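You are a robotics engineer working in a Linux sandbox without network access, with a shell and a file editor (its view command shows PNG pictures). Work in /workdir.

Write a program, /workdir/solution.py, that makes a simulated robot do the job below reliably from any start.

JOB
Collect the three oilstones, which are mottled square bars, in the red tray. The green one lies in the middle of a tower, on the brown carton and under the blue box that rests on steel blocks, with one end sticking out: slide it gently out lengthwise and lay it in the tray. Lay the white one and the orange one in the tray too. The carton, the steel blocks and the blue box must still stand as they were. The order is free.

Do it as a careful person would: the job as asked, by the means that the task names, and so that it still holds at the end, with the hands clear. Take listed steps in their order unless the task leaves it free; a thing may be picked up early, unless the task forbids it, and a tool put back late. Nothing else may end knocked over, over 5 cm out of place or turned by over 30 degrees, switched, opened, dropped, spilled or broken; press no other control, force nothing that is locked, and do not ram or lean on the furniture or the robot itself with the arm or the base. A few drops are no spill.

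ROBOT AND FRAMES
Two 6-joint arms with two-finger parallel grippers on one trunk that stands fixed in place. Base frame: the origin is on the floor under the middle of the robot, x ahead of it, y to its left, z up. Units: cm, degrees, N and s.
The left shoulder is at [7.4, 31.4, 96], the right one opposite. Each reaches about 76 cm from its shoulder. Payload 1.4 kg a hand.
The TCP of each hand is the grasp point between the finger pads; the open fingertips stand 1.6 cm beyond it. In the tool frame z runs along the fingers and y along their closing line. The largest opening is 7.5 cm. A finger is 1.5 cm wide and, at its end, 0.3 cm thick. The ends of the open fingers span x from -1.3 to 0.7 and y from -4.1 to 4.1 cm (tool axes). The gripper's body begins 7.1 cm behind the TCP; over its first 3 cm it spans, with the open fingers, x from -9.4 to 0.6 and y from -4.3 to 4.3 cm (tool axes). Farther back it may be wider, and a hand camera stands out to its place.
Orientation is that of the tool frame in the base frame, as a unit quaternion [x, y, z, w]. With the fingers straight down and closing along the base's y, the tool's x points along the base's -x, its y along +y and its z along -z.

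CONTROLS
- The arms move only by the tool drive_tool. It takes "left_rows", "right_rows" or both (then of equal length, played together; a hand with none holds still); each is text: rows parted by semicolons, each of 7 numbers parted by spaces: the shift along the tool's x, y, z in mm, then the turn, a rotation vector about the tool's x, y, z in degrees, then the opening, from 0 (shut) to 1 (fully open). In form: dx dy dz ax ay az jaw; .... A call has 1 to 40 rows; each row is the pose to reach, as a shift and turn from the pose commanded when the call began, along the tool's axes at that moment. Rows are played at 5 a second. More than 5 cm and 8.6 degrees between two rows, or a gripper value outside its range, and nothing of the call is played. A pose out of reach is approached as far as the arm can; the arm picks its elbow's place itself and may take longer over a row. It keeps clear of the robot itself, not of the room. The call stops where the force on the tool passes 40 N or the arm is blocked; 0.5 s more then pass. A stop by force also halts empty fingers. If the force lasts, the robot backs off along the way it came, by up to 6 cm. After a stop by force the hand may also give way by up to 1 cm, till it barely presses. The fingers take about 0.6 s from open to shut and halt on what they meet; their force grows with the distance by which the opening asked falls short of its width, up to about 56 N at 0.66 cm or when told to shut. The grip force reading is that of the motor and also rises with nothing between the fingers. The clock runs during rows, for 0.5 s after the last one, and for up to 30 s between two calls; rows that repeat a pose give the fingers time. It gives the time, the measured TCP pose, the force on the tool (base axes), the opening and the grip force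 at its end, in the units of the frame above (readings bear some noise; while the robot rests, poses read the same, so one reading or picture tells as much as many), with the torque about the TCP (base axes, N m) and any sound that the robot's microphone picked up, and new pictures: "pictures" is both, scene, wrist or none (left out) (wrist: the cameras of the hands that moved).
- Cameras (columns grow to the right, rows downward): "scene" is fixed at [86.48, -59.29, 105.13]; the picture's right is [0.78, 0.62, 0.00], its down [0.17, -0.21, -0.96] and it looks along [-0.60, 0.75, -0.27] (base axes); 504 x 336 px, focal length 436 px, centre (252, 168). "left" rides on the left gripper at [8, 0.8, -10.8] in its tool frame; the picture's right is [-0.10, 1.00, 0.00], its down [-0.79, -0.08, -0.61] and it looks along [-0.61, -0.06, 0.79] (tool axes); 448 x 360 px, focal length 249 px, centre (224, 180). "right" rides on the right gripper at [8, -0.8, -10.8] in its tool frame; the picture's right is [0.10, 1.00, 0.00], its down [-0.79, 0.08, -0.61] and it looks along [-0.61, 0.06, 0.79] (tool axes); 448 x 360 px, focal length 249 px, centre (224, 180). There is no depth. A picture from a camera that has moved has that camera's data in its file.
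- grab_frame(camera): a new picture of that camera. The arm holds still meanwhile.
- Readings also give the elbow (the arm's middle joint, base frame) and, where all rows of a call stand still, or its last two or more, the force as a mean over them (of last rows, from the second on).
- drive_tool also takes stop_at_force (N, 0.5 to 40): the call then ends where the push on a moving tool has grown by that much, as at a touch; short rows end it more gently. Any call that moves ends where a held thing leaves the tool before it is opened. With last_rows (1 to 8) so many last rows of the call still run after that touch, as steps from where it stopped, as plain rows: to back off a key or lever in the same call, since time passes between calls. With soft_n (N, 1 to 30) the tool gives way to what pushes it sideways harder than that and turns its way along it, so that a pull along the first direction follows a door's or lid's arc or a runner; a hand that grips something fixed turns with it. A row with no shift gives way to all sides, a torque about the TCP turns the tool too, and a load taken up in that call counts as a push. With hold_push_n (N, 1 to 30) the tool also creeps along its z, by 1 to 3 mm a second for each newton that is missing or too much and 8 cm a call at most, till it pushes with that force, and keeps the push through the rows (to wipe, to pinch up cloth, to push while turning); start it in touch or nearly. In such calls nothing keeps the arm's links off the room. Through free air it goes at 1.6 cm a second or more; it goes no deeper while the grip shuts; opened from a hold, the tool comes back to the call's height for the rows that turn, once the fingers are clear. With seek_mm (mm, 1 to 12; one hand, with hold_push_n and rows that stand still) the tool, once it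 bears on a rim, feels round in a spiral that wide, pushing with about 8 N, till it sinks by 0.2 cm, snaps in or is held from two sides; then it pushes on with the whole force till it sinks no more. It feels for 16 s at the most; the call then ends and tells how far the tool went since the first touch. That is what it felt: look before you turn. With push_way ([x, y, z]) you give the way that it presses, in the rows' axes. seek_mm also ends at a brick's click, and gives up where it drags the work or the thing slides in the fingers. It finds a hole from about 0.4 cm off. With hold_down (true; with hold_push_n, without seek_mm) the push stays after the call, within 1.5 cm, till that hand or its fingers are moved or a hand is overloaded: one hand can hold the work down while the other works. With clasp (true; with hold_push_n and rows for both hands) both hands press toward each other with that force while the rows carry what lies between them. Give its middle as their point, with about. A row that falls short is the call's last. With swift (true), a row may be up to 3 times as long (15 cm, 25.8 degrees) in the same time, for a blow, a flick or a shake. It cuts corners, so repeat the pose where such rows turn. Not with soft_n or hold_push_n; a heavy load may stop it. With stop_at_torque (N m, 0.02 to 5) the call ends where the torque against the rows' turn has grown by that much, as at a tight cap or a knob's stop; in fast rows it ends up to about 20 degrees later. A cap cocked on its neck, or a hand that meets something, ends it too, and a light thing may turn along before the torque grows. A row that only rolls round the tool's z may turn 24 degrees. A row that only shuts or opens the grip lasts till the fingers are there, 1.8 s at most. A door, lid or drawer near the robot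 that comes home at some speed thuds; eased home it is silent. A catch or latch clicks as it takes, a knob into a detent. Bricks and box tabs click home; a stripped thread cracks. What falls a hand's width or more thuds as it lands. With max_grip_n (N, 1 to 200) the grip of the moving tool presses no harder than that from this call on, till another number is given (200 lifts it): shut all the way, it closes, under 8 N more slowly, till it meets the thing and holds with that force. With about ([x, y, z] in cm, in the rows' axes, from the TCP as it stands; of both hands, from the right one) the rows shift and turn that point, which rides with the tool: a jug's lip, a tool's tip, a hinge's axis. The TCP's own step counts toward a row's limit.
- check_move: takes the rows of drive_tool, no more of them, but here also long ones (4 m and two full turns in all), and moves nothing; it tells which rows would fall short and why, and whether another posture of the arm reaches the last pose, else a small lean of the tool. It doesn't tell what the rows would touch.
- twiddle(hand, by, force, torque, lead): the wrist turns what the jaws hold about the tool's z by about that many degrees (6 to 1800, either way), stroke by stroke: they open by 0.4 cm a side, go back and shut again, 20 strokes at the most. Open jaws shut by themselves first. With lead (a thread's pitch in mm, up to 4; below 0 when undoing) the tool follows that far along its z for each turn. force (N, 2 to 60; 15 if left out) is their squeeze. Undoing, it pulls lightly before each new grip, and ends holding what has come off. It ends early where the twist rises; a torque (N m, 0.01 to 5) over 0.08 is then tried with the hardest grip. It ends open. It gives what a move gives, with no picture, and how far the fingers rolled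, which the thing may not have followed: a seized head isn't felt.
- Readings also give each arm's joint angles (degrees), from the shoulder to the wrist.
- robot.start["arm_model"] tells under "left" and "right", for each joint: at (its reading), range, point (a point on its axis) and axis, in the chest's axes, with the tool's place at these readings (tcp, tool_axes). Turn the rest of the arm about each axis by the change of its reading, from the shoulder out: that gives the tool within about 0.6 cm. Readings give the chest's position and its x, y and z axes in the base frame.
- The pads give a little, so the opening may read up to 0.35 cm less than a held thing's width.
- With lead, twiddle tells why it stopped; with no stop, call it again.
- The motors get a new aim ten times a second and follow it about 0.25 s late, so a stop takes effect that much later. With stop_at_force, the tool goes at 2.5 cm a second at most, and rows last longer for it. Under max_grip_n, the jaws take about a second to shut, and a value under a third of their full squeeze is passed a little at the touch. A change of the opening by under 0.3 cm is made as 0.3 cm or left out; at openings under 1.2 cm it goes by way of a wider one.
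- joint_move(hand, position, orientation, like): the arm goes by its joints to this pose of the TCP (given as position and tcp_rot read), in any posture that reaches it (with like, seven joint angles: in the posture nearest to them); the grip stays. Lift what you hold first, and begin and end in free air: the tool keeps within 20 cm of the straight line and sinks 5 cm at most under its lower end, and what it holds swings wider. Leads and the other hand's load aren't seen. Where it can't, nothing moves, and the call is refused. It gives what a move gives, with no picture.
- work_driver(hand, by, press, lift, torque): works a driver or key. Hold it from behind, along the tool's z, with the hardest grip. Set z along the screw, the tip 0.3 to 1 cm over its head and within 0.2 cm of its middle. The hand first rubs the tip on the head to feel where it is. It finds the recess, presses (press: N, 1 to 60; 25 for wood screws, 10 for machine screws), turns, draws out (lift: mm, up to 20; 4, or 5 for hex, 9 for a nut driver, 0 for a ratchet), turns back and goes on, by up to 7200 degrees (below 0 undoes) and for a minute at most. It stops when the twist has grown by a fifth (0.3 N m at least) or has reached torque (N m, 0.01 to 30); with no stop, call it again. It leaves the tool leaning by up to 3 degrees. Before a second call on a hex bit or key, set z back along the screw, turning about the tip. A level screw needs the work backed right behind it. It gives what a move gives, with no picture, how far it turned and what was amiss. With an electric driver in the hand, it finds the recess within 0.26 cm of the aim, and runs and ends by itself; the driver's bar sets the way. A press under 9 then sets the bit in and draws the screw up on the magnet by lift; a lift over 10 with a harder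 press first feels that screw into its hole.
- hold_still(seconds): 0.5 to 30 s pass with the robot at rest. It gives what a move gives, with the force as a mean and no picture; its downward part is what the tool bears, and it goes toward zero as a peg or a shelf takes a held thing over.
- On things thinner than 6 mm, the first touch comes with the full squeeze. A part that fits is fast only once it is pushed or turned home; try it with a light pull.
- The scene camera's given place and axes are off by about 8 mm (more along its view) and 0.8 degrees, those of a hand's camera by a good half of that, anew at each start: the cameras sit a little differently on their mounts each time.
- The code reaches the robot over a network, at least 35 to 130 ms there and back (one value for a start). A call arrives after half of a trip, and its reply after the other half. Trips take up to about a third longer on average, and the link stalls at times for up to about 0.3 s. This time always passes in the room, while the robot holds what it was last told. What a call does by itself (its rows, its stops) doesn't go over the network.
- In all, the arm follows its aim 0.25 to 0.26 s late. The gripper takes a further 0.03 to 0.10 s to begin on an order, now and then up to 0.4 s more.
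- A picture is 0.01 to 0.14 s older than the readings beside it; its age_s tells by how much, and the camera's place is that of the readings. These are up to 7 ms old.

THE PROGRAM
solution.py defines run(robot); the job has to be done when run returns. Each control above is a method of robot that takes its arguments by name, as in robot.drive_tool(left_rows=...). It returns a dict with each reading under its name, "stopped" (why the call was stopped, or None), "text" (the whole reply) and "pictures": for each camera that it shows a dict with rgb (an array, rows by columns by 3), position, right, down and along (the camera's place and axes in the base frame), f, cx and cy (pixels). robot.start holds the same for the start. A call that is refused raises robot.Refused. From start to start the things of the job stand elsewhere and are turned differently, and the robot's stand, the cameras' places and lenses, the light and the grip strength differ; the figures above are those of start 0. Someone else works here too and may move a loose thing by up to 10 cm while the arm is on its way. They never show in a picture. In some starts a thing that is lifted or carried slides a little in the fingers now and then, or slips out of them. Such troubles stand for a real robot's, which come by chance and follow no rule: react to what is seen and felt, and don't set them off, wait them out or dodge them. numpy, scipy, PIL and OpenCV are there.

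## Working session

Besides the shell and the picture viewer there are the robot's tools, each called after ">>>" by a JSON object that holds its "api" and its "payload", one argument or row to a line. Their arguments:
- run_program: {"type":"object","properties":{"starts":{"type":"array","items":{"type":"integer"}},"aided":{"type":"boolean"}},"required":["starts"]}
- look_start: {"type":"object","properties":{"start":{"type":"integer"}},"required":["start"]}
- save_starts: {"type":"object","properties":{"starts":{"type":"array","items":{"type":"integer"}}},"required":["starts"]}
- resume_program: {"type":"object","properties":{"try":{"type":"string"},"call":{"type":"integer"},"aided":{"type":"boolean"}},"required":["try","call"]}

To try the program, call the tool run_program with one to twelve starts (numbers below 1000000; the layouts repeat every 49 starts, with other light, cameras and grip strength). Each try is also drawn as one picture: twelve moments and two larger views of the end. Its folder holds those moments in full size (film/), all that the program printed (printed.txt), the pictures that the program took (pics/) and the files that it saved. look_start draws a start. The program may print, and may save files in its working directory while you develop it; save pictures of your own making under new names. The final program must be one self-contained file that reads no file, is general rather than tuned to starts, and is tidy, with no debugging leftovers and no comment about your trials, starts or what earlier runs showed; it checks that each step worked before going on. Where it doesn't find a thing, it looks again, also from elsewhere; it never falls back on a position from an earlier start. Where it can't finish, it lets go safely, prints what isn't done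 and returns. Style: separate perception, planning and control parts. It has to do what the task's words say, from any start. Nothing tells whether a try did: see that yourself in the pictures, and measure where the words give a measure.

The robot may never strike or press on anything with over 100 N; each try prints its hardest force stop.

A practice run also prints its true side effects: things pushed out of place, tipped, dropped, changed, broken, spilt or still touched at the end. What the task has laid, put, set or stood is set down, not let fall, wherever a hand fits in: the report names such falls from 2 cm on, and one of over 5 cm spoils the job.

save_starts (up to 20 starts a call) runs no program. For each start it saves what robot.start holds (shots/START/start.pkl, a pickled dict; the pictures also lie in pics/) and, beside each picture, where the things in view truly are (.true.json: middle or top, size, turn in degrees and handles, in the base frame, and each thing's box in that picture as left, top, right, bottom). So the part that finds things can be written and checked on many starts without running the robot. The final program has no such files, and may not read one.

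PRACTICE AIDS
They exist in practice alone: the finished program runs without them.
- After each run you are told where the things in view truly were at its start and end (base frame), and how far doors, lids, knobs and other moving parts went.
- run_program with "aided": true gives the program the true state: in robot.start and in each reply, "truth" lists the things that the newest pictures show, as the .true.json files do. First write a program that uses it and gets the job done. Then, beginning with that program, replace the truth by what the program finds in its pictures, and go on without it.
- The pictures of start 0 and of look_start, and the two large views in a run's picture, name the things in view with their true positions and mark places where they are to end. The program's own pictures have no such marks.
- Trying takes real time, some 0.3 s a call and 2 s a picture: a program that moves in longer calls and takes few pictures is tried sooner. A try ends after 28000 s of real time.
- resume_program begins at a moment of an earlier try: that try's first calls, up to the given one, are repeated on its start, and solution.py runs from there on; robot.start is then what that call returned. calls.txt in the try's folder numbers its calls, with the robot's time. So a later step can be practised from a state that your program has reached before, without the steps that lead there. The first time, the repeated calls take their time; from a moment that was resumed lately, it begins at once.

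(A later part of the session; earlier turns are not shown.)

```bash
cd /workdir && cat src/c_planning.py
```

```text
# ==============================================================================
# Planning
# ==============================================================================

# A finger in slices along the tool's z: z, x of its slanted edge, thickness there and at its flat side.
FINGER_SLICES = ((1.5, -0.8, 0.3, 0.3), (0.7, -1.5, 0.3, 0.4), (-0.3, -2.3, 0.3, 0.55),
                 (-1.3, -3.1, 0.3, 0.8), (-2.3, -4.0, 0.4, 1.2), (-3.4, -5.0, 0.6, 1.65),
                 (-4.6, -6.9, 1.0, 2.1), (-5.9, -9.4, 2.0, 2.3))
FINGER_FLAT = 0.65
# Balls (x, y, z, radius) that stand for the gripper's rail, its body and its camera.
BODY_BALLS = np.vstack([grid((-8.1, -5.8, -3.4, -1.1), (-3, 0, 3), (-8.5,), (1.7,)),
                        grid((0,), (-3.8, 3.8), (-7.6, -9.4), (0.6,)),
                        grid((-4.4,), (0,), (-11, -14.5, -18), (3.4,)),
                        [[8.7, 0, -11.7, 2.0], [5.5, 0, -11.5, 1.5], [2.5, 0, -11.5, 1.5]]])
ROBOT_BEAM = (make_pose([2, 0, 80]), np.array([14.0, 50.0, 11.0]))
PARKED = {"left": (24, 45, 99), "right": (24, -45, 99)}
GAZE = unit(np.array([-0.34, 0.0, 0.94]))
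FLIPS = spin(UP, (0, 180))

TIP_GAP = 0.5           # of the fingertips above what the stone lies on
RELEASE_OPENING = 3.3
APPROACH = (7, 3, 0)    # distances from a grasp at which the hand stops to look
LIFT = 5.5              # of a carried stone above its place
STONE_OFFSET = 6.1      # of the green stone's middle from that of the steel blocks, lengthwise
PULL = 9.4              # the least by which the green stone is drawn out; more where the arm reaches
DRIFT = 1.6             # the most by which it then comes toward the robot, where the reach runs out
MIN_SLACK, MIN_ROOM, PATH_ROOM = 0.45, 0.2, 2.6
REGRASP_COST = 5.0

# How a stone is taken: the pose that it will have between the pads, relative to how it lies,
# the tool's pose relative to that, and the direction from which the hand comes.
Pick = namedtuple("Pick", "side offset grasp opening back")
Place = namedtuple("Place", "pose in_tray")    # a pose in the tray's frame or in the room


@lru_cache
def hand_balls(opening):
    """Balls that stand for a hand; they grow with the doubt far from the fingertips."""
    finger = []
    for z, edge, thin, thick in FINGER_SLICES:
        count = round((FINGER_FLAT - edge) / (1.1 + 0.4 * thick)) + 1
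        ends = [[x, (opening + t) / 2, z, 0.55 * t]
                for x, t in ((FINGER_FLAT - 0.55 * thick, thick), (edge + 0.5 * thin, thin))]
        finger.append(np.linspace(*ends, count))
        if thick > 1:
            finger.append([[FINGER_FLAT - 0.4, opening / 2 + thick - 0.3, z, 0.4]])
    balls = np.vstack([*finger, np.vstack(finger) * [1, -1, 1, 1], BODY_BALLS])
    balls[:, 3] += 0.04 * np.maximum(np.hypot(balls[:, 0], balls[:, 2]) - 3, 0)
    return balls


def stone_outline(heights):
    half = STONE_WIDTH / 2
    return grid(np.linspace(-0.5, 0.5, 9) * STONE_LENGTH, (-half, half), heights)


def grasp_family():
    """Poses of the tool on a lying stone, in its frame; where along it the pads bear; and costs."""
    along, tilt = np.vstack([grid((-4, -2, 0, 2, 4), (-26, -14, 0, 12, 24, 33, 39, 44)),
                             grid((-5.15,), (-26, -18, -10, -5, 0)), [[-5.35, -3], [-5.6, 0]],
                             grid((3, 5.2), (39, 44, 49))]).T
    turned, balls = spin(Y, tilt) @ spin(X, 180), hand_balls(STONE_WIDTH)
    lowest = (carry(turned, balls[:, :3])[..., 2] - balls[:, 3]).min(-1)
    grasps = nudge(turned, np.c_[along, 0 * along, TIP_GAP - STONE_WIDTH / 2 - lowest])
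    pad = grid(np.arange(-2.95, FINGER_FLAT, 0.1), (0,), np.arange(-1.3, 1.6, 0.1))
    pad = carry(grasps, pad[pad[:, 0] > 0.8 * pad[:, 2] - 2.0])
    touching = box_distance(pad, np.array(SIZES["stone"]) / 2) < 0
    middle = (pad[..., 0] * touching).sum(-1) / touching.sum(-1)
    cost = 0.15 * np.abs(middle) + 4 / (0.01 * touching.sum(-1) - 1) + (tilt / 38) ** 2
    return grasps, middle, cost


def skews(in_tower, pivots):
    """How closing pads may turn a stone into line with them, round each pivot; with costs."""
    if in_tower:
        roll, turn, flip = grid((0, -8, 8, -90, 90), (0,), (0, 180)).T[..., None]
        shifts = np.where(np.abs(roll[..., None]) == 90, 0.35 * UP, 0.25 * Y)
    else:
        roll, turn, flip = grid((0, -11, 11, -20, 20), (0, -16, 16, -30, 30, -42, 42), (0, 180)).T[..., None]
        shifts = 0.035 * np.abs(roll[..., None]) * UP
    centres = make_pose(np.outer(pivots, X))
    offsets = nudge(spin(UP, flip) @ centres @ spin(UP, turn) @ spin(X, roll) @ invert(centres), shifts)
    both_bear = np.abs(pivots) + STONE_WIDTH / 2 * np.tan(np.radians(np.abs(turn))) < 5.6
    return offsets, np.where(both_bear, 0.16 * (np.abs(roll) % 90) + 0.08 * np.abs(turn), np.inf)


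def leans(leaning):
    """Poses (and their costs) in which a stone may be let go, relative to lying flat."""
    ways = np.vstack([grid((0, -12, 12, -25, 25), (0,), (0,)), grid((0,), (-9, 9), (0,)),
                      grid((0, -15, 15), (0,), (0.9,))])[:None if leaning else 1]
    poses = make_pose(turn=ways * (1 - UP))
    lowest = carry(poses, CORNERS * np.array(SIZES["stone"]) / 2)[..., 2].min(-1)
    poses = nudge(poses, np.outer(ways[:, 2] - lowest - STONE_WIDTH / 2, UP))
    return (FLIPS[:, None] @ poses).reshape(-1, 4, 4), np.tile(np.abs(ways) @ [0.14, 0.35, 3], 2)


def reach_cost(slack):
    return 2.5 / (np.abs(slack) + 0.3)


def straight(start, end, step=2.5, turn=5.5):
    change = gap(start, end)
    count = int(max(np.divide(span(change), (step, turn)))) + 1
    return nudge(start, *np.split(np.outer(np.arange(1, count + 1) / count, change), 2, -1))


def swung(arm, start, end):
    """The path on which all joints turn evenly."""
    first, last = arm.inverse(start)[0], arm.inverse(end)[0]
    fine = arm.forward(np.linspace(first, last, 13))
    lengths, angles = span(gap(fine[:-1], fine[1:]))
    count = int(12 * max(lengths.max() / 2.5, angles.max() / 5.5)) + 1
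    return arm.forward(np.linspace(first, last, count + 1)[1:])


def facing_down(bearing, outward=0, sideways=0, roll=0):
    """A tool pose with the fingers down and the camera toward the robot, then tilted and rolled."""
    return spin(UP, bearing) @ spin(Y, 180 - outward) @ spin(X, sideways) @ spin(UP, roll)


class Planner:
    """Chooses viewpoints, grasps, places and paths from what the world model believes."""

    def __init__(self, world):
        self.world = world
        self.grasps, self.pivots, self.grasp_costs = grasp_family()
        self.random = np.random.default_rng(1)
        self.eyes = []

    # ---- reach and room

    def _obstacles(self):
        boxes = [ROBOT_BEAM]
        if not self.world.things["carton"].known:
            boxes.append((make_pose([60, 0, BENCH_Z]), np.array([35, 60, TOWER_HEIGHT])))
        for name, thing in self.world.things.items():
            if thing.known and not thing.holder:
                pose = self.world.pose(name)
                boxes += [(pose @ make_pose(middle), half) for middle, half in thing.solids()]
        return boxes

    def _clearance(self, points, radii):
        """Distances (up to 5) of sets of balls from the things, and from the bench."""
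        room = np.full(points.shape[:-1], 5.0)
        for pose, half in self._obstacles():
            near = (np.abs(points - origin(pose)) < np.abs(pose[:3, :3]) @ half + 5 + radii[:, None]).all(-1)
            distance = box_distance(carry(invert(pose), points[near]), half)
            room[near] = np.minimum(room[near], distance - np.broadcast_to(radii, near.shape)[near])
        return room.min(-1), (points[..., 2] - radii).min(-1) - self.world.bench_height()

    def _room(self, side, tools, opening, load=None):
        """Clearance of an arm, with a stone if that is given in the tool's frame."""
        arm, balls = self.world.arms[side], hand_balls(opening)
        if load is not None:
            corners = carry(load, stone_outline((-STONE_WIDTH / 2, STONE_WIDTH / 2)))
            balls = np.vstack([balls, np.c_[corners, np.zeros(len(corners))]])
        _, elbow, link = arm.chain(arm.inverse(tools)[0])
        wrist = carry(link, np.array([[0, 0, 0], [arm.LINK, 0, 0], [arm.LINK, 0, 4]]))
        fore = wrist[..., :1, :] + (elbow[..., None, :] - wrist[..., :1, :]) * [[0.25], [0.5]]
        points = np.concatenate([carry(tools, balls[:, :3]), wrist, fore], -2)
        return self._clearance(points, np.r_[balls[:, 3], np.full(5, 4.2)])

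    def _slack(self, side, tools):
        return self.world.arms[side].slack(tools, self.world.joint_errors(side))

    def _rate(self, side, tools, opening, shifts):
        """The cost of working at each tool pose and, shifted in the room, round it."""
        costs = np.full(tools.shape[:-2], np.inf)
        good = self._slack(side, tools) > MIN_SLACK
        poses = nudge(tools[good][:, None], np.broadcast_to(shifts, good.shape + shifts.shape[-2:])[good])
        slack = self._slack(side, poses).min(-1)
        room, height = self._room(side, poses[slack > MIN_SLACK], opening)
        good[good] = slack > MIN_SLACK
        room = np.where(height.min(-1) > 0.1, room.min(-1), 0)
        costs[good] = np.where(room > MIN_ROOM, reach_cost(slack[slack > MIN_SLACK])
                               + 1 / np.clip(room, MIN_ROOM, 2), np.inf)
        return costs

    # ---- paths and viewpoints

    def _shortfall(self, side, path, load):
        """By how much a path lacks room; near its ends it needs no more than they have."""
        joints = self.world.arms[side].inverse(path)[0]
        if self._slack(side, path[1:]).min() < 0.1 or np.abs(np.diff(joints, axis=0)).max() > 14:
            return np.inf
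        room = np.minimum(*self._room(side, path, self.world.opening[side], load))
        if room.min() < min(room[0], room[-1], 1.3) - 0.3:
            return np.inf
        gone = np.r_[0, np.cumsum(np.max(np.multiply(span(gap(path[:-1], path[1:])), [[1], [0.15]]), 0))]
        needed = np.minimum(room[0] + 0.4 * gone, room[-1] + 0.4 * (gone[-1] - gone)) - 0.3
        astray = load is not None and not self.world.on_bench(origin(path @ load)).all()
        return (np.minimum(needed, PATH_ROOM) - room).max() + 0.6 * astray

    def _paths(self, side, start, goal):
        """Paths between two poses, the most direct first."""
        arm = self.world.arms[side]
        yield straight(start, goal)
        yield swung(arm, start, goal)
        for rise in (3, 7, 12):
            high = [nudge(pose, rise * UP) for pose in (start, goal)]
            if self._slack(side, np.array(high)).min() > MIN_SLACK:
                yield np.vstack([straight(start, high[0]), swung(arm, *high), straight(high[1], goal)])
        first, last = arm.inverse(start)[0], arm.inverse(goal)[0]
        shares, scatter = self.random.random((2, 400, 1))
        vias = first + (last - first) * shares + self.random.normal(size=(400, 6)) * 35 * scatter
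        detours = np.linalg.norm(vias - first, axis=1) + np.linalg.norm(vias - last, axis=1)
        vias = arm.forward(vias[np.argsort(detours)])
        for via in vias[self._slack(side, vias) > MIN_SLACK]:
            yield np.vstack([swung(arm, start, via), swung(arm, via, goal)])

    def route(self, side, goal):
        """A clear path from the hand to a pose, as direct as can be, or None."""
        start, load = self.world.tool(side), self.world.load(side)
        best, lowest = None, np.inf
        for number, path in enumerate(self._paths(side, start, goal)):
            shortfall = self._shortfall(side, np.vstack([start[None], path]), load)
            if shortfall < lowest - 0.1:
                best, lowest = path, shortfall
            if lowest < 0.05 + number / 200:
                break
        return best

    def parked(self, side):
        x, y, _ = PARKED[side] - self.world.arms[side].base
        return nudge(facing_down(np.degrees(np.arctan2(y, x))), PARKED[side])

    def viewpoint(self, side, target):
        """A pose well above the things from which a hand's camera sees a point, from a new side."""
        arm, count = self.world.arms[side], 800
        x, y, _ = target - arm.base
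        angles = self.random.uniform(-1, 1, (4, count)) * [[25], [45], [30], [100]]
        turned = facing_down(*(angles + [[np.degrees(np.arctan2(y, x))], [20], [0], [0]]))
        gaze = turned[:, :3, :3] @ GAZE
        distance = self.random.uniform(24, 55, count)
        eyes = target - gaze * distance[:, None]
        tools = nudge(turned, eyes - turned[:, :3, :3] @ origin(MOUNTS[side]))
        room, height = self._room(side, tools, FULL_OPENING)
        good = (self._slack(side, tools) > 2) & (room > 4) & (height > TOWER_HEIGHT + 1.5)
        costs = distance / 25 + 3 * gaze[:, 2]
        for eye, direction in self.eyes:
            costs += np.exp(-np.linalg.norm(eyes - eye, axis=1) / 12 - np.linalg.norm(gaze - direction, axis=1))
        for name in ("box", "carton"):
            if self.world.things[name].known:
                back = invert(self.world.pose(name))
                costs += 3 * box_hides(carry(back, eyes), carry(back, target[None]), self.world.things[name].half)
        if not good.any():
            return None
        best = np.where(good, costs, np.inf).argmin()
        self.eyes.append((eyes[best], gaze[best]))
        return tools[best]

    # ---- where a stone may be laid

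    def _spots(self, poses, name):
        """The clearance of a stone at each of these poses from the other things."""
        outline = stone_outline((0,))
        with self.world.without(name):
            return self._clearance(carry(poses, outline), np.zeros(len(outline)))[0]

    def tray_slots(self, name):
        """Poses in the tray for a stone, at costs that heed the room left for the others."""
        tray = self.world.things["tray"]
        x, y, turn = grid(np.arange(-7, 7.1, 1), np.arange(-5, 5.1, 1), np.arange(-90, 90, 15)).T
        height = TRAY_FLOOR - tray.half[2] + STONE_WIDTH / 2
        local = make_pose(np.c_[x, y, height + 0 * x], np.outer(turn, UP))
        inside = (np.abs(carry(local, stone_outline((0,)))[..., :2]) < tray.half[:2] - TRAY_WALL).all((1, 2))
        poses = self.world.pose("tray") @ local[inside]
        room = self._spots(poses, name)
        poses, costs = poses[room > 0.4], 1.2 / np.minimum(room[room > 0.4], 2.5)
        others = sum(not self.world.in_tray(other) for other in STONES if other != name)
        if others and len(poses):
            tools = poses[:, None] @ FLIPS[:, None, None] @ self.grasps
            slack = np.maximum(*(self._slack(side, tools).max(0) for side in SIDES))
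            reach = np.where(slack > MIN_SLACK, self.grasp_costs + reach_cost(slack), 12).min(1)
            worth = np.exp(-costs - reach)
            between = carry(invert(poses)[:, None] @ poses, stone_outline((0,))[::2] * [1, 0, 0])
            apart = box_distance(between, self.world.things[name].half).min(-1) - STONE_WIDTH / 2
            apart = np.minimum(apart, apart.T)
            fits = np.where(apart > 0.7, np.exp(-2.5 / np.maximum(apart, 0.7)), 0)
            choices = fits * worth
            left = choices.sum(1) if others == 1 else (choices @ fits * choices).sum(1)
            costs = costs + np.log((left.max() + 1e-20) / (left + 1e-20))
        keep = np.argsort(costs)[:200]
        return poses[keep], costs[keep]

    def bench_spots(self, name):
        """Poses on the free bench where a stone can wait for another grasp."""
        points = self.random.uniform(*self.world.bench_area(), (3000, 2))
        points = points[np.linalg.norm(points - [6, 0], axis=1) < 66]
        points = np.c_[points, np.full(len(points), self.world.bench_height() + STONE_WIDTH / 2)]
        poses = make_pose(points, np.outer(self.random.uniform(-90, 90, len(points)), UP))
        room = self._spots(poses, name)
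        good = (room > 1.5) & self.world.on_bench(carry(poses, grid((-3, 3), (-1, 1), (0,)))).all(-1)
        return poses[good][:300], 2 / room[good][:300]

    def _laying(self, name, side, grasps, poses, costs, leaning):
        """Costs of laying a stone at each pose with each grasp, and the poses of release."""
        tilts, tilt_costs = leans(leaning)
        poses = (poses[:, None] @ tilts).reshape(-1, 4, 4)
        with self.world.without(name):
            rates = self._rate(side, poses[:, None] @ grasps, RELEASE_OPENING, np.outer((0, LIFT), UP))
        return poses, rates + np.add.outer(costs, tilt_costs).reshape(-1, 1)

    def _onward(self, name, spots, slots):
        """The cost of taking a stone from each spot on the bench into the tray."""
        totals = np.full(len(spots), 30.0)
        for side in SIDES:
            laying = self._laying(name, side, self.grasps, *slots, False)[1].min(0, initial=np.inf)
            useful = np.argsort(laying + self.grasp_costs)[:20]
            with self.world.without(name):
                tools = spots[:, None] @ FLIPS[:, None, None] @ self.grasps[useful]
                rates = self._rate(side, tools, 5.6, np.outer((0, LIFT), UP)).min(0)
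            totals = np.minimum(totals, (rates + (laying + self.grasp_costs)[useful]).min(1))
        return totals + REGRASP_COST

    def _goals(self, name):
        """Where a stone may go next, with costs: into the tray, or else onto the bench."""
        slots = self.tray_slots(name)
        yield slots, True
        spots, costs = self.bench_spots(name)
        yield (spots, costs + self._onward(name, spots, slots)), False

    # ---- taking and laying

    def way_off(self, name):
        """The direction in which a stone comes free."""
        return -self.world.pose("box")[:3, 0] if self.world.in_tower(name) else UP

    def slide(self, name):
        """Poses for the green stone on its way out, clear of the steel blocks and barely off the carton."""
        way, stone, side = self.way_off(name), self.world.pose(name), self.world.things[name].holder
        middle = (self.world.place_of("near steel") + self.world.place_of("far steel")) / 2
        middle[2] = self.world.place_of("carton")[2] + (SIZES["carton"][2] + STONE_WIDTH) / 2 + 0.3
        along = way * np.sign(way @ stone[:3, 0])
        across = unit(stone[:3, 1] - along * (along @ stone[:3, 1]))
        line = axes_pose(middle + STONE_OFFSET * way, along, across, np.cross(along, across))
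        pulls = np.array([1, 2, 3, 4.5, 6, 7.7, PULL, PULL + 1.3, PULL + 2.6])
        poses, grasp = nudge(line, np.outer(pulls, way)), invert(self.world.load(side))
        slack = self._slack(side, poses @ grasp)
        drifts = np.clip(1 - slack, 0, np.interp(pulls, (PULL / 2, PULL), (0, DRIFT)))
        poses, wanted = nudge(poses, np.outer(-drifts, X)), (pulls <= PULL) | (slack > 1.5)
        return poses[wanted & (pulls > (origin(stone) - origin(line)) @ way + 0.4)]

    def tool_over(self, name, place, height):
        """The tool's pose with the held stone at some height over its place."""
        pose = self.world.pose("tray") @ place.pose if place.in_tray else place.pose
        return nudge(pose @ invert(self.world.load(self.world.things[name].holder)), height * UP)

    def free_fall(self, name):
        """How far the held stone can be lowered before it or the hand meets something."""
        side, depths = self.world.things[name].holder, np.arange(0, 30, 0.25)
        tools = nudge(self.world.tool(side), np.outer(-depths, UP))
        room = np.minimum(*self._room(side, tools, STONE_WIDTH, self.world.load(side)))
        return depths[(room < 0.1).argmax()]

    def still_good(self, name, place, over):
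        """Whether a place can still be used after a new look from the tool pose over it."""
        side, final = self.world.things[name].holder, self.tool_over(name, place, 0)
        distance, angle = span(gap(over, nudge(final, LIFT * UP)))
        room = self._room(side, final, STONE_WIDTH, self.world.load(side))[0]
        return distance < 2.2 and angle < 14 and room > 0 and self._slack(side, final) > 0.15

    def _takings(self, name, side):
        """The grasps with which a hand can take a stone, each with its cost."""
        stone, in_tower, way = self.world.pose(name), self.world.in_tower(name), self.way_off(name)
        offsets, skew_costs = skews(in_tower, self.pivots)
        if not in_tower:
            swept = self._spots(stone @ offsets, name)
            skew_costs[2:] += np.where(swept[2:] > 0.8, 0, np.inf)
        tools = stone @ offsets @ self.grasps
        onward = np.outer((0, LIFT), UP)
        if in_tower:
            onward = np.outer((0, PULL / 2, PULL), way) - np.outer((0, 0, DRIFT), X)
        backs = [unit(share * way - (1 - share) * tools[..., :3, 2]) for share in (0, 0.5, 1)]
        openings = (FULL_OPENING, 5.6, 4.4)
        costs = np.zeros((len(openings), len(backs)) + tools.shape[:2])
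        for k, opening in enumerate(openings):
            costs[k] = self._rate(side, tools, opening, onward) + 2 / (opening - STONE_WIDTH - 0.5)
            good = np.isfinite(costs[k, 0])
            for m, back in enumerate(backs):
                shifts = back[good][:, None] * np.array([1.5, *APPROACH[:-1]])[:, None]
                costs[k, m][good] += 0.4 * self._rate(side, tools[good], opening, shifts) + 0.5 * m
        costs += skew_costs + self.grasp_costs
        for number, grasp in enumerate(self.grasps):
            k, m, turn = np.unravel_index(costs[..., number].argmin(), costs.shape[:3])
            if np.isfinite(costs[k, m, turn, number]):
                pick = Pick(side, offsets[turn, number], grasp, openings[k], backs[m][turn, number])
                yield costs[k, m, turn, number], pick

    def pick(self, name, unrest=0.0):
        """How best to take a stone so that it gets into the tray, or None."""
        takings = {side: list(self._takings(name, side)) for side in SIDES}
        best, lowest = None, np.inf
        for goals, in_tray in self._goals(name):
            for side, options in takings.items():
                if options and len(goals[0]):
                    grasps = np.array([pick.grasp for _, pick in options])
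                    costs = self._laying(name, side, grasps, *goals, len(options) < 12)[1].min(0)
                    costs += [cost + unrest * self.random.random() for cost, _ in options]
                    if costs.min() < lowest:
                        best, lowest = options[costs.argmin()][1], costs.min()
            if lowest < 17:
                break
        self.cost = lowest
        return best

    def places(self, name, unrest=0.0):
        """Where to let go of a held stone, the best places first."""
        side = self.world.things[name].holder
        grasp, options = invert(self.world.load(side))[None], []
        for goals, in_tray in self._goals(name):
            poses, costs = self._laying(name, side, grasp, *goals, True)
            poses = invert(self.world.pose("tray")) @ poses if in_tray else poses
            costs += unrest * self.random.random(costs.shape)
            options += [(cost, Place(pose, in_tray)) for pose, (cost,) in zip(poses, costs) if cost < np.inf]
            options.sort(key=lambda option: option[0])
            if options and options[0][0] < 11:
                break
        self.cost = options[0][0] if options else np.inf
        return [place for _, place in options[:8]]
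```

```bash
cd /workdir && cat src/d_control.py src/e_job.py; cat mk.sh dev/rec.py
```

```text
# ==============================================================================
# Control
# ==============================================================================

JOINT_FRICTION = np.array([0.18, 0.72, 0.42, 0.33, 0.36, 0.3])   # usual lag behind the aim
JOINT_STIFFNESS = np.radians([8000, 8000, 8000, 1000, 1000, 1000])   # N cm a degree
STONE_WEIGHT = 1.7
ROWS_PER_CALL = 40
HELD_WIDTH = (1.9, 3.0)


class Setback(Exception):
    """A step did not work; the job takes stock and goes on from what is then the case."""


class Hand:
    """Drives one hand to true poses, making up for the friction and the give of its joints."""

    def __init__(self, robot, world, side):
        self.robot, self.world, self.side = robot, world, side
        self.arm = world.arms[side]
        self.aim = read_pose(robot.start, side)
        self.jaw = min(world.opening[side] / FULL_OPENING, 1)
        self.lags = np.outer((-1, 1), JOINT_FRICTION)
        self.allowance = np.zeros(6)    # the part of the aim that bears the load

    def _play(self, poses):
        for first in range(0, len(poses), ROWS_PER_CALL):
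            part = poses[first:first + ROWS_PER_CALL]
            changes = gap(np.eye(4), invert(self.aim) @ part) * [10, 10, 10, 1, 1, 1]
            rows = "; ".join(" ".join(f"{value:.3f}" for value in (*change, self.jaw))
                             for change in changes)
            try:
                reply = self.robot.drive_tool(**{self.side + "_rows": rows})
            except self.robot.Refused as refusal:
                raise Setback(f"a move of the {self.side} hand was refused: {refusal}") from None
            self.world.read(reply)
            self.aim = part[-1]
            if reply["stopped"]:
                self.aim, self.allowance = read_pose(reply, self.side), np.zeros(6)
                raise Setback(f"the {self.side} hand was stopped: {reply['stopped']}")

    def _lag(self):
        return self.arm.inverse(self.aim)[0] - self.allowance - self.world.joints[self.side]

    def _sag(self, joints):
        """How far the weight of a held stone pulls each joint back, in each posture."""
        load = self.world.load(self.side)
        if load is None:
            return np.zeros_like(joints)
        nudged = joints[:, None] + np.vstack([np.zeros(6), np.eye(6)])
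        heights = origin(self.arm.forward(nudged) @ load)[..., 2]
        return STONE_WEIGHT * np.degrees(heights[:, 1:] - heights[:, :1]) / JOINT_STIFFNESS

    def follow(self, path):
        """Runs along a path, leading each joint by the lag that it last showed in that direction."""
        now, lag = self.world.joints[self.side], self._lag()
        joints = self.world.readings_for(self.side, path)
        travel = joints - np.vstack([now, now, now, joints])[:len(path)]
        way = np.sign(travel) * (np.abs(travel) > 0.05)
        lead = self.lags.mean(0) + 0.4 * way * (self.lags[1] - self.lags[0])
        small = np.where(way == 0, lag, way * np.maximum(way * lead, way * lag))
        lead = np.where(np.abs(joints - now) < 2, small, lead)
        lead, sag = np.clip(lead, -3 * JOINT_FRICTION, 3 * JOINT_FRICTION), self._sag(joints)
        poses = [self.aim, *self.arm.forward(joints + lead + sag)]
        self.allowance = sag[-1]
        self._play(np.vstack([straight(a, b, 4.5, 8) for a, b in zip(poses, poses[1:])]))
        shown = np.clip(self._lag(), -2 * JOINT_FRICTION, 2 * JOINT_FRICTION)
        self.lags += 0.5 * (shown - self.lags) * (np.outer((-1, 1), travel[-1]) > 1.2)

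    def settle(self, goal, tolerance=0.15, tries=4):
        """Corrects the hand's pose till it is at the goal; gives the distance that is left."""
        for _ in range(tries):
            distance, angle = span(gap(self.world.tool(self.side), goal))
            if distance < tolerance and angle < 5 * tolerance:
                break
            self.follow(goal[None])
        return span(gap(self.world.tool(self.side), goal))[0]

    def glide(self, goal, step=1.0):
        self.follow(straight(self.world.tool(self.side), goal, step))

    def shift(self, vector, step=1.0):
        """Moves the hand without turning it, as far as that is in reach."""
        goals = nudge(self.world.tool(self.side), np.outer((1, 0.75, 0.5, 0.25, 0), vector))
        slack = self.arm.slack(goals, self.world.joint_errors(self.side))
        goal = goals[np.minimum(slack, 0.1).argmax()]
        self.glide(goal, step)
        self.settle(goal, 0.7, 2)

    def width(self):
        return self.jaw * FULL_OPENING

    def open(self, width):
        if abs(width - self.width()) > 0.15:
            self.jaw = width / FULL_OPENING
            self._play(np.array([self.aim] * 2))

    def shut(self):
        """Closes the fingers by stages, so that they meet a stone softly."""
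        for width in (4.4, 3.4, 2.7, 0):
            if width < self.width():
                self.open(width)

    def holding(self):
        return self.jaw == 0 and HELD_WIDTH[0] < self.world.opening[self.side] < HELD_WIDTH[1]


# ==============================================================================
# The job
# ==============================================================================

MAX_STEPS = 50
MAX_SEARCHES = 3


class Job:
    """Decides on the next step from what is believed, carries it out and checks it."""

    def __init__(self, robot):
        self.robot = robot
        self.world = World(robot.start)
        self.planner = Planner(self.world)
        self.hands = {side: Hand(robot, self.world, side) for side in SIDES}
        self.active = None          # the hand that works over the bench
        self.way_out = None         # the shift that takes it out of close quarters
        self.doubted = set()        # stones that have to be found again
        self.failures = dict.fromkeys(STONES, 0)
        self.surveyed, self.searches, self.layings = False, 0, 0

    # ---- moving and looking

    def look(self, camera, sought=(), tumbled=False):
        data = self.robot.grab_frame(camera=camera)["pictures"][camera]
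        return self.world.observe(self.world.picture(camera, data), sought, tumbled)

    def travel(self, side, goal, opening):
        """Takes an empty hand to a pose, with the fingers no wider on the way than need be."""
        hand = self.hands[side]
        hand.open(min(opening, hand.width()))
        path = self.planner.route(side, goal)
        if path is None:
            self.way_out = self.way_out if self.way_out is not None else 4 * UP
            raise Setback(f"no clear path for the {side} hand")
        hand.follow(path)
        hand.open(opening)

    def park(self, side):
        self.travel(side, self.planner.parked(side), FULL_OPENING)

    def use(self, side):
        """Gives the bench over to one hand."""
        if self.active not in (None, side):
            self.park(self.active)
        self.active = side
        return self.hands[side]

    def view(self, target, sought, side=None, tumbled=False):
        """Looks at a point from above; gives what was seen."""
        side = side or ("left" if target[1] > (-12 if self.active == "left" else 12) else "right")
        pose = self.planner.viewpoint(side, target)
        if pose is None:
            return []
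        self.use(side)
        self.travel(side, pose, FULL_OPENING)
        return self.look(side, sought, tumbled)

    def survey(self):
        """Finds the things, and lets each hand's camera see enough to calibrate its arm."""
        self.look("scene", ["carton", "tray"])
        for side in SIDES:
            self.active = side
            self.park(side)
        tray, tower = (self.world.place_of(name) for name in ("tray", "green"))
        between = (tray + tower) / 2 * (1 - UP) + BENCH_Z * UP
        self.active = None
        for side, target in (("left", between), ("left", tower), ("left", tray),
                             ("right", between), ("right", tray), ("right", tray - 20 * Y)):
            self.view(target, ["carton", "tray", *self.world.missing()], side)
        self.surveyed = True

    def search(self):
        """Looks all over the bench for what is missing."""
        self.searches += 1
        self.look("scene", [name for name in self.world.missing() if name not in STONES])
        for target in self.planner.random.permutation(grid((45, 65), (-35, -12, 12, 33), (BENCH_Z,))):
            if self.world.missing():
                self.view(target, self.world.missing(), tumbled=True)

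    def find_again(self, name):
        """Looks for a stone round where it was, from several sides."""
        target = self.world.place_of(name)
        if not any(name in self.view(target, [name], tumbled=True) for _ in range(3)):
            self.world.forget(name)
        self.doubted.discard(name)

    # ---- taking a stone

    def approach(self, name, pick):
        """Comes up to a stone by stages and looks at each, since it may be moved meanwhile."""
        hand, planned = self.use(pick.side), self.world.pose(name)
        must_see = not self.world.in_tower(name) and self.failures[name] % 2 == 0
        for distance in APPROACH:
            goal = nudge(self.world.pose(name) @ pick.offset @ pick.grasp, distance * pick.back)
            if distance == APPROACH[0]:
                self.travel(pick.side, goal, pick.opening)
            else:
                self.way_out = (APPROACH[0] - distance) * pick.back
                hand.glide(goal)
            if hand.settle(goal, 0.15 + 0.04 * distance) > 0.8 + 0.1 * distance:
                self.fail(name, "is out of reach")
            if name not in self.look(pick.side, [name]) and must_see and distance:
                self.doubted.add(name)
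                self.fail(name, "is not to be seen")
            if max(np.divide(span(gap(planned, self.world.pose(name))), (1.8, 8))) > 1:
                raise Setback(f"the {name} stone is not where it was")
        hand.settle(self.world.pose(name) @ pick.offset @ pick.grasp)

    def take(self, name):
        pick = self.planner.pick(name, unrest=max(self.failures[name] - 1, 0))
        if pick is None:
            self.failures[name] += 2
            self.view(self.world.place_of(name), [name])
            self.fail(name, "offers no grasp")
        if self.world.in_tower(name):
            self.view(self.world.place_of(name), [], pick.side)
        self.approach(name, pick)
        hand, taken = self.hands[pick.side], self.world.pose(name) @ pick.offset
        hand.shut()
        if not hand.holding():
            if not self.world.in_tower(name) or self.failures[name] > 3:
                self.world.loosen(name)
                self.doubted.add(name)
            self.fail(name, "was missed")
        self.world.grip(name, pick.side, taken)
        self.way_out, self.layings = None, 0
        if not self.world.in_tower(name):
            hand.shift(LIFT * UP)

    def slide_out(self, name):
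        """Draws the held stone out of the tower along its length, in short and checked steps."""
        side = self.world.things[name].holder
        hand = self.hands[side]
        self.look(side)
        for pose in self.planner.slide(name):
            goal = pose @ invert(self.world.load(side))
            hand.glide(goal, 0.4)
            if hand.settle(goal, 0.3, 2) > 1.2 or not hand.holding():
                self.fail(name, "does not follow the hand")

    # ---- laying it down

    def bring(self, name):
        """Carries the held stone over a place for it; gives that place."""
        side = self.world.things[name].holder
        self.look(side)
        for place in self.planner.places(name, unrest=self.layings // 2):
            path = self.planner.route(side, self.planner.tool_over(name, place, LIFT))
            if path is not None:
                self.hands[side].follow(path)
                return place
        self.way_out = 2 * UP
        self.fail(name, "has no place in reach")

    def lay(self, name):
        side = self.world.things[name].holder
        hand = self.hands[side]
        self.layings += 1
        place = self.bring(name)
        over = self.planner.tool_over(name, place, LIFT)
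        hand.settle(over, 0.5, 2)
        if "tray" not in self.look(side) and place.in_tray:
            self.look("scene", ["tray"])
        if self.layings < 5 and not self.planner.still_good(name, place, over):
            raise Setback(f"the place for the {name} stone has changed")
        hand.settle(self.planner.tool_over(name, place, LIFT), 0.3, 2)
        self.way_out, goal = LIFT * UP, self.planner.tool_over(name, place, 0.15)
        hand.glide(goal, 0.6)
        if hand.settle(goal, 0.3, 3) > min(0.8 + 0.2 * self.layings, 2) or not hand.holding():
            self.fail(name, "did not get to its place")
        self.let_go(name)
        if name not in self.look(side, [name]) and not place.in_tray:
            self.doubted.add(name)

    def let_go(self, name):
        """Hands the stone's weight over to what is below it, opens and rises."""
        hand = self.hands[self.world.things[name].holder]
        roll = abs(self.world.tool(hand.side)[2, 1])
        self.world.release(name)
        self.way_out = LIFT * UP
        hand.follow(self.world.tool(hand.side)[None])
        hand.open(RELEASE_OPENING + 2 * roll)
        hand.shift(LIFT * UP, 0.7)
        self.way_out = None

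    # ---- the whole

    def fail(self, name, trouble):
        self.failures[name] += 1
        raise Setback(f"the {name} stone {trouble}")

    def take_stock(self):
        """After a setback: notes a lost stone and backs away from close quarters."""
        way_out, self.way_out = self.way_out, None
        if self.active is None:
            return
        hand, held = self.hands[self.active], self.world.held()
        if held and not hand.holding():
            way_out = 5 * self.planner.way_off(held)
            self.world.release(held)
            if not self.world.in_tower(held):
                self.doubted.add(held)
        if hand.jaw == 0 and not hand.holding():
            hand.open(4.4)
        if way_out is not None:
            hand.shift(way_out)

    def confirm(self):
        """Checks from above that all stones lie in the tray."""
        target, seen = self.world.place_of("tray"), set()
        for _ in range(3):
            if not seen >= {"tray", *STONES}:
                seen |= set(self.view(target, ["tray", *STONES]))
        self.doubted |= set(STONES) - seen
        return not self.undone()

    def undone(self):
        return [name for name in STONES if name in self.doubted or not self.world.in_tray(name)]

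    def step(self):
        """Does what comes next; gives whether there is nothing more to do."""
        held, missing = self.world.held(), self.world.missing()
        waiting = [name for name in self.undone() if name not in missing]
        if not self.surveyed:
            self.survey()
        elif held and not self.hands[self.active].holding():
            raise Setback(f"the {held} stone slipped out")
        elif held:
            (self.slide_out if self.world.in_tower(held) else self.lay)(held)
        elif self.doubted:
            self.find_again(min(self.doubted))
        elif missing and self.searches < MAX_SEARCHES:
            self.search()
        elif "tray" in missing or "carton" in missing:
            return True
        elif waiting:
            self.take(min(waiting, key=lambda name: self.failures[name] // 3))
        else:
            return bool(missing) or self.confirm()
        return False

    def finish(self):
        """Sets down what is still held and takes the hand away."""
        held = self.world.held()
        if held and self.hands[self.active].holding():
            self.hands[self.active].shift(-self.planner.free_fall(held) * UP, 0.6)
            self.let_go(held)
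        if self.active:
            self.park(self.active)
        return True

    def repeat(self, action, times):
        """Goes on with an action till it tells that it is through."""
        for _ in range(times):
            try:
                if action():
                    return
            except Setback as setback:
                print(setback)
                with suppress(Setback):
                    self.take_stock()

    def work(self):
        self.repeat(self.step, MAX_STEPS)
        self.repeat(self.finish, 4)
        if self.undone():
            print("Not done: these stones are not in the tray:", ", ".join(self.undone()))
        else:
            print("Done: the three stones lie in the tray.")


def run(robot):
    Job(robot).work()
#!/bin/sh
cd /workdir; if [ "$1" = final ]; then cat src/*.py > solution.py; else cat src/*.py dev/rec.py > solution.py; fi; python3 -c "import solution"


# ---- dev recorder
import pickle, time, traceback
LOG = []; NOTES = []; CALLS = []; SNAPS = []
np.set_printoptions(precision=2, suppress=True, linewidth=170)
def note(*a): NOTES.append('%d: ' % len(CALLS) + ' '.join(str(x) for x in a))
_find = World._find; _conv = convincing; FITS = []; EVENTS = []
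def convincing(fit, thing):
    FITS.append(fit); return _conv(fit, thing)
def find(w, pic, names, *a):
    FITS.clear(); r = _find(w, pic, names, *a); f = r or max(FITS, key=Fit.merit, default=None)
    if f: LOG.append('%s%s%s %.2f/%.2f/%.1f/%.0f' % ('' if r else '!', names[0][0], '++' if f.penalty > .2 else '+' if f.penalty else '', f.match, f.contrast, f.seen, f.surprise))
    return r
World._find = find
def event(name, make):
    f = getattr(World, name)
    def g(w, *a):
        EVENTS.append((name, *make(w, *a))); return f(w, *a)
    setattr(World, name, g)
event('read', lambda w, r: ({k: v for k, v in r.items() if k != 'pictures'},))
event('grip', lambda w, n, side, pose: (n, side, invert(w.pose(n)) @ pose))
event('release', lambda w, n: (n,)); event('forget', lambda w, n: (n,)); event('loosen', lambda w, n: (n,))
def terr(w, name, T):
    P = w.pose(name); k = {'stone': 'oilstone', 'tray': 'reject tray', 'box': 'spares box', 'carton': 'carton'}[w.things[name].kind]
    c = [(np.array(t.get('centre') or np.add(t['top'], [0, 0, .7])), t['yaw']) for t in T or [] if t['name'] == k]
    if not c: return None
    c, y = min(c, key=lambda a: np.linalg.norm(a[0] - origin(P)))
    return np.r_[origin(P) - c, (heading(P) - y + 90) % 180 - 90]
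_obs = World.observe
def observe(w, pic, sought=(), *a, **k):
    import copy
    LOG.clear(); t0 = time.time(); ref = lambda: w.camera('scene') if pic.camera == 'scene' else w.tool(pic.camera)
    before = {n: invert(ref()) @ w.pose(n) for n in w.things}; snap = pickle.dumps(w.__dict__ | {'things': {n: t.__dict__ for n, t in w.things.items()}, 'arms': None})
    f = _obs(w, pic, sought, *a, **k); out = []
    for n in ('box', 'tray', 'white', 'orange', 'green'):
        if n in f:
            d = span(gap(before[n], invert(ref()) @ w.pose(n))); e = terr(w, n, CALLS[-1][2].get('truth'))
            out.append('%s%s d%.1f/%.1f' % (n[0], '*' if w.things[n].holder else '', *d) + ('' if e is None else ' e(%.1f %.1f %.1f %.0f)' % tuple(e)))
    EVENTS.append(('look', len(SNAPS)))
    SNAPS.append((len(CALLS), snap, pic.camera, list(sought), a, k))
    note('LOOK#%d' % (len(SNAPS) - 1), pic.camera[0], '%.0fs' % (time.time() - t0), '; '.join(out), '|', ' '.join(LOG)); return f
World.observe = observe
def desc(p):
    g = p.grasp; tilt = np.degrees(np.arcsin(-g[2, 0])); s = origin(g)[0] * np.sign(g[0, 0]); r = Rotation.from_matrix(p.offset[:3, :3]).as_euler('ZYX', degrees=True); r[0] = (r[0] + 90) % 180 - 90
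    return '%s s%.0f t%.0f%s%s%s' % (p.side[0].upper(), s, tilt, ' r%.0f' % r[2] if abs(r[2]) > 1 else '', ' g%.0f' % r[0] if abs(r[0]) > 1 else '', ' o%.0f' % p.opening if p.opening < 7 else '')
def wrap(cls, name, show):
    f = getattr(cls, name)
    def g(self, *a, **k):
        r = f(self, *a, **k); note(show(self, r, *a)); return r
    setattr(cls, name, g)
wrap(Planner, 'pick', lambda s, r, n, *a: 'PICK %s %s cost %.1f' % (n, r and desc(r), getattr(s, 'cost', 0)))
wrap(Planner, 'places', lambda s, r, n, *a: 'PLACES %s %s cost %.1f' % (n, r and (r[0].in_tray, gap(np.eye(4), r[0].pose)), getattr(s, 'cost', 0)))
wrap(Hand, 'settle', lambda s, r, g, *a: 'settle %s' % gap(g, s.world.tool(s.side)))
wrap(Hand, 'shut', lambda s, r: 'SHUT %.2f' % s.world.opening[s.side])
_init = Setback.__init__
Setback.__init__ = lambda s, *a: (_init(s, *a), note('SETBACK', *a))[0]
SAID = []
def print(*a):
    import builtins
    t = ' '.join(map(str, a))[:90]
    if t not in SAID and len(SAID) < 7 or 'one:' in t: builtins.print('[%d]' % len(CALLS), t)
    SAID.append(t) if t not in SAID else None
class Recorder:
    def __init__(s, robot): s.robot, s.start, s.Refused = robot, robot.start, robot.Refused
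    def __getattr__(s, name):
        def call(**k):
            r = getattr(s.robot, name)(**k); CALLS.append((name, k, r)); return r
        return call
_run = run
def run(robot):
    try: _run(Recorder(robot))
    finally:
        open('notes.txt', 'w').write('\n'.join(NOTES) + '\n'); pickle.dump((robot.start, CALLS, SNAPS, EVENTS), open('log.pkl', 'wb'))
```

```bash
cd /workdir && cat dev/t_bench.py dev/t_scene.py; cat dev/replay.py | head -70; ls shots | wc -l; cat shots/26/pics/000_scene.true.json | head -c 1500
```

```text
exec(open('/workdir/dev/replay.py').read().split("if __name__")[0])
ims=[]
def hook(w,pic,d,k,T):
    if pic.camera=='scene' or not w.footholds: return
    xs=np.arange(90,20,-1/3); ys=np.arange(50,-50,-1/3); P=grid(xs,ys,(w.bench_height(),)); loc=carry(invert(w.camera(pic.camera)),P); px=pic.project(loc).reshape(len(xs),len(ys),2)
    im=sample(d['rgb'],px); vis=w._visible(pic,loc,None).reshape(len(xs),len(ys)) if len(P)<30000 else np.concatenate([w._visible(pic,loc[i:i+20000],None) for i in range(0,len(loc),20000)]).reshape(len(xs),len(ys))
    im[~vis]//=4; y=int((90-np.min(w.footholds,0)[0])*3); cv2.line(im,(0,y),(299,y),(0,255,255),1)
    for x in range(30,90,10): cv2.putText(im,str(x),(0,(90-x)*3),0,.3,(255,255,0),1)
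    cv2.putText(im,'%s %d %.0f/%.0f'%(run[4:],k,w.bench_seen,w.bench_edge),(20,12),0,.45,(255,255,0),1); ims.append(im)
for run in sys.argv[1:]: replay(run,6,hook=hook)
mont(ims,6,'/workdir/dev/v.png')
exec(open('/workdir/dev/pt.py').read())
ims=[]
for n in range(int(sys.argv[1]),int(sys.argv[2])):
    s=start(n); w=World(s); t0=time.time(); LOG.clear()
    pic=Picture('scene',s['pictures']['scene']); f=w.observe(pic,sought=['carton','tray','white','orange'])
    T=truth_things(n); e={k:terr(w,k,T) for k in ('box','tray','white','orange') if w.things[k].known}; dup=len(e)==4 and np.linalg.norm(origin(w.pose('white'))-origin(w.pose('orange')))<8
    bad=dup or len(e)<4 or any(np.hypot(*v[:2])>6 or abs(v[3])>15 for v in e.values())
    if bad or len(sys.argv)>3: print(n,'BAD' if bad else '   ','%.1fs'%(time.time()-t0),' '.join('%s %.1f/%.0f'%(k[0],np.hypot(*v[:2]),v[3]) for k,v in e.items()),'|',' '.join(LOG))
    if bad: ims.append(draw(w,pic,s['pictures']['scene']['rgb'],str(n)))
if ims: mont(ims[:9],3,'/workdir/dev/v.png')
# replay.py [-v] RUN[:last look][@k,k..] : runs the present perception over a recorded run
exec(open('/workdir/dev/pt.py').read())
import os
ALIAS={'white':STONES[0],'orange':STONES[1]}
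def replay(run,last=999,show=(),verbose=False,hook=None):
    start,CALLS,SNAPS,EVENTS=pickle.load(open('/workdir/runs/%s/log.pkl'%run,'rb')); w=World(start); ims=[]; rows=[]; al=lambda n:ALIAS.get(n,n); t0=time.time()
    for ev in EVENTS:
        if ev[0]=='read': w.read(ev[1])
        elif ev[0]=='grip': w.grip(al(ev[1]),ev[2],w.pose(al(ev[1]))@ev[3])
        elif ev[0]=='release': w.release(al(ev[1]))
        elif ev[0]=='loosen': w.loosen(al(ev[1]))
        elif ev[0]=='forget': w.forget(al(ev[1]))
        elif ev[0]=='look':
            k=ev[1]
            if k>last: break
            c,snap,cam,sought,a,kw=SNAPS[k]; d=CALLS[c-1][2]['pictures'][cam]; T=CALLS[c-1][2].get('truth'); pic=w.picture(cam,d); LOG.clear()
            sought=[al(n) for n in sought]; tumbled=bool(a and a[0])
            if w.held() and not tumbled: sought=[n for n in sought if n!='tray' or cam=='scene']
            if k<12 and run<'012': sought+=[n for n in STONES[:2] if not w.things[n].known and cam!='scene']
            ref=lambda: w.camera('scene') if cam=='scene' else w.tool(cam)
            before={n:invert(ref())@w.pose(n) for n in w.things}; was={n:t.known for n,t in w.things.items()}; RES.clear()
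            f=w.observe(pic,sought,tumbled); txt=[]
            for n,(fit,ok) in RES.items():
                m='box' if n=='carton' else n; dd=span(gap(before[m],invert(ref())@w.pose(m))); e=terr(w,m,T) if T else np.zeros(4)
                rows.append(dict(run=run,k=k,name=n,held=bool(w.things[n].holder),ok=ok,was=was[n],sought=n in sought or (n=='carton' and 'green' in sought and 'green' in w.tower),d=dd,e=e,cam=cam,**{x:getattr(fit,x) for x in ('match','contrast','seen','surprise','penalty')}))
                if ok: txt.append('%s%s d%.1f/%.1f e(%.1f %.1f %.1f %.0f)'%(n[0],'*' if w.things[n].holder else '',*dd,*e))
            if verbose or k in show: print(k,cam[0],'; '.join(txt),'|',' '.join(LOG))
            if k in show: ims.append(draw(w,pic,d['rgb'],'%s %d'%(run[4:],k)))
            if hook: hook(w,pic,d,k,T)
    rows[0]['bench']='B%.0f/%.0f/%.0f'%(np.min(w.footholds,0)[0],w.bench_seen,w.bench_edge)
    return rows,ims,time.time()-t0
RES={}; _find2=World._find
def find2(w,pic,names,*a):
    r=_find2(w,pic,names,*a); f=r or max(FITS,key=Fit.merit,default=None)
    if f: RES[names[0]]=(f,r is not None)
    return r
World._find=find2
def summary(rows):
    tag=lambda r:'%s%s%d'%(r['name'][0],'*' if r['held'] else '',r['k']); ok=[r for r in rows if r['ok'] and r['was']]
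    return rows[0]['bench']+' n%d su%.1f'%(len(ok),np.mean([r['surprise'] for r in ok]))+' MISS '+' '.join(tag(r) for r in rows if not r['ok'] and r['was'] and r['sought'] and r['seen']>.15)+' (other %d)'%sum(not r['ok'] and r['was'] and not r['sought'] and r['seen']>0.35 for r in rows)+' JUMP '+' '.join(tag(r)+':%.1f/%.0f'%r['d'] for r in ok if r['k']>4 and (r['d'][0]>1.3 or r['d'][1]>5))+' ERR '+' '.join(tag(r) for r in ok if r['k']>4 and (np.linalg.norm(r['e'][:3])>3 or abs(r['e'][3])>5))
if __name__=='__main__':
    ims=[]; R=[]
    for a in sys.argv[1:]:
        if a=='-v': continue
        a,_,show=a.partition('@'); run,_,last=a.partition(':'); show=[int(x) for x in show.split(',') if x]
        rows,im,t=replay(run,int(last or max(show,default=999)),show,'-v' in sys.argv); ims+=im; R+=rows
        if not show: print(run,'%.0fs'%t,summary(rows)[:420],flush=True)
    if ims: mont(ims,min(4,len(ims)),'/workdir/dev/v.png')
    pickle.dump(R,open('/tmp/rows%s.pkl'%os.environ.get('TAG',''),'wb'))
60
{"time_s": 0.0, "things": [{"name": "oilstone", "centre": [76.6, 25.9, 82.2], "size": [12.0, 2.5, 2.5], "yaw": -90.0, "tilt": 0, "foot_top_z": [81.0, 83.5], "box": [245, 138, 276, 153]}, {"name": "reject tray", "top": [70.0, -8.5, 71.5], "size": [18.4, 14.4], "yaw": -10.0}, {"name": "oilstone", "centre": [77.2, 14.2, 72.2], "size": [12.0, 2.5, 2.5], "yaw": -161.0, "tilt": 0, "foot_top_z": [71.0, 73.5], "box": [275, 175, 301, 197]}, {"name": "oilstone", "centre": [64.2, -34.0, 72.2], "size": [12.0, 2.5, 2.5], "yaw": -86.0, "tilt": 0, "foot_top_z": [71.0, 73.5], "box": [394, 247, 466, 286]}, {"name": "spares box", "centre": [71.6, 32.0, 88.0], "size": [16.0, 11.0, 6.0], "yaw": -90.0, "tilt": 0, "foot_top_z": [85.0, 91.0], "box": [201, 109, 264, 142]}]}
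```

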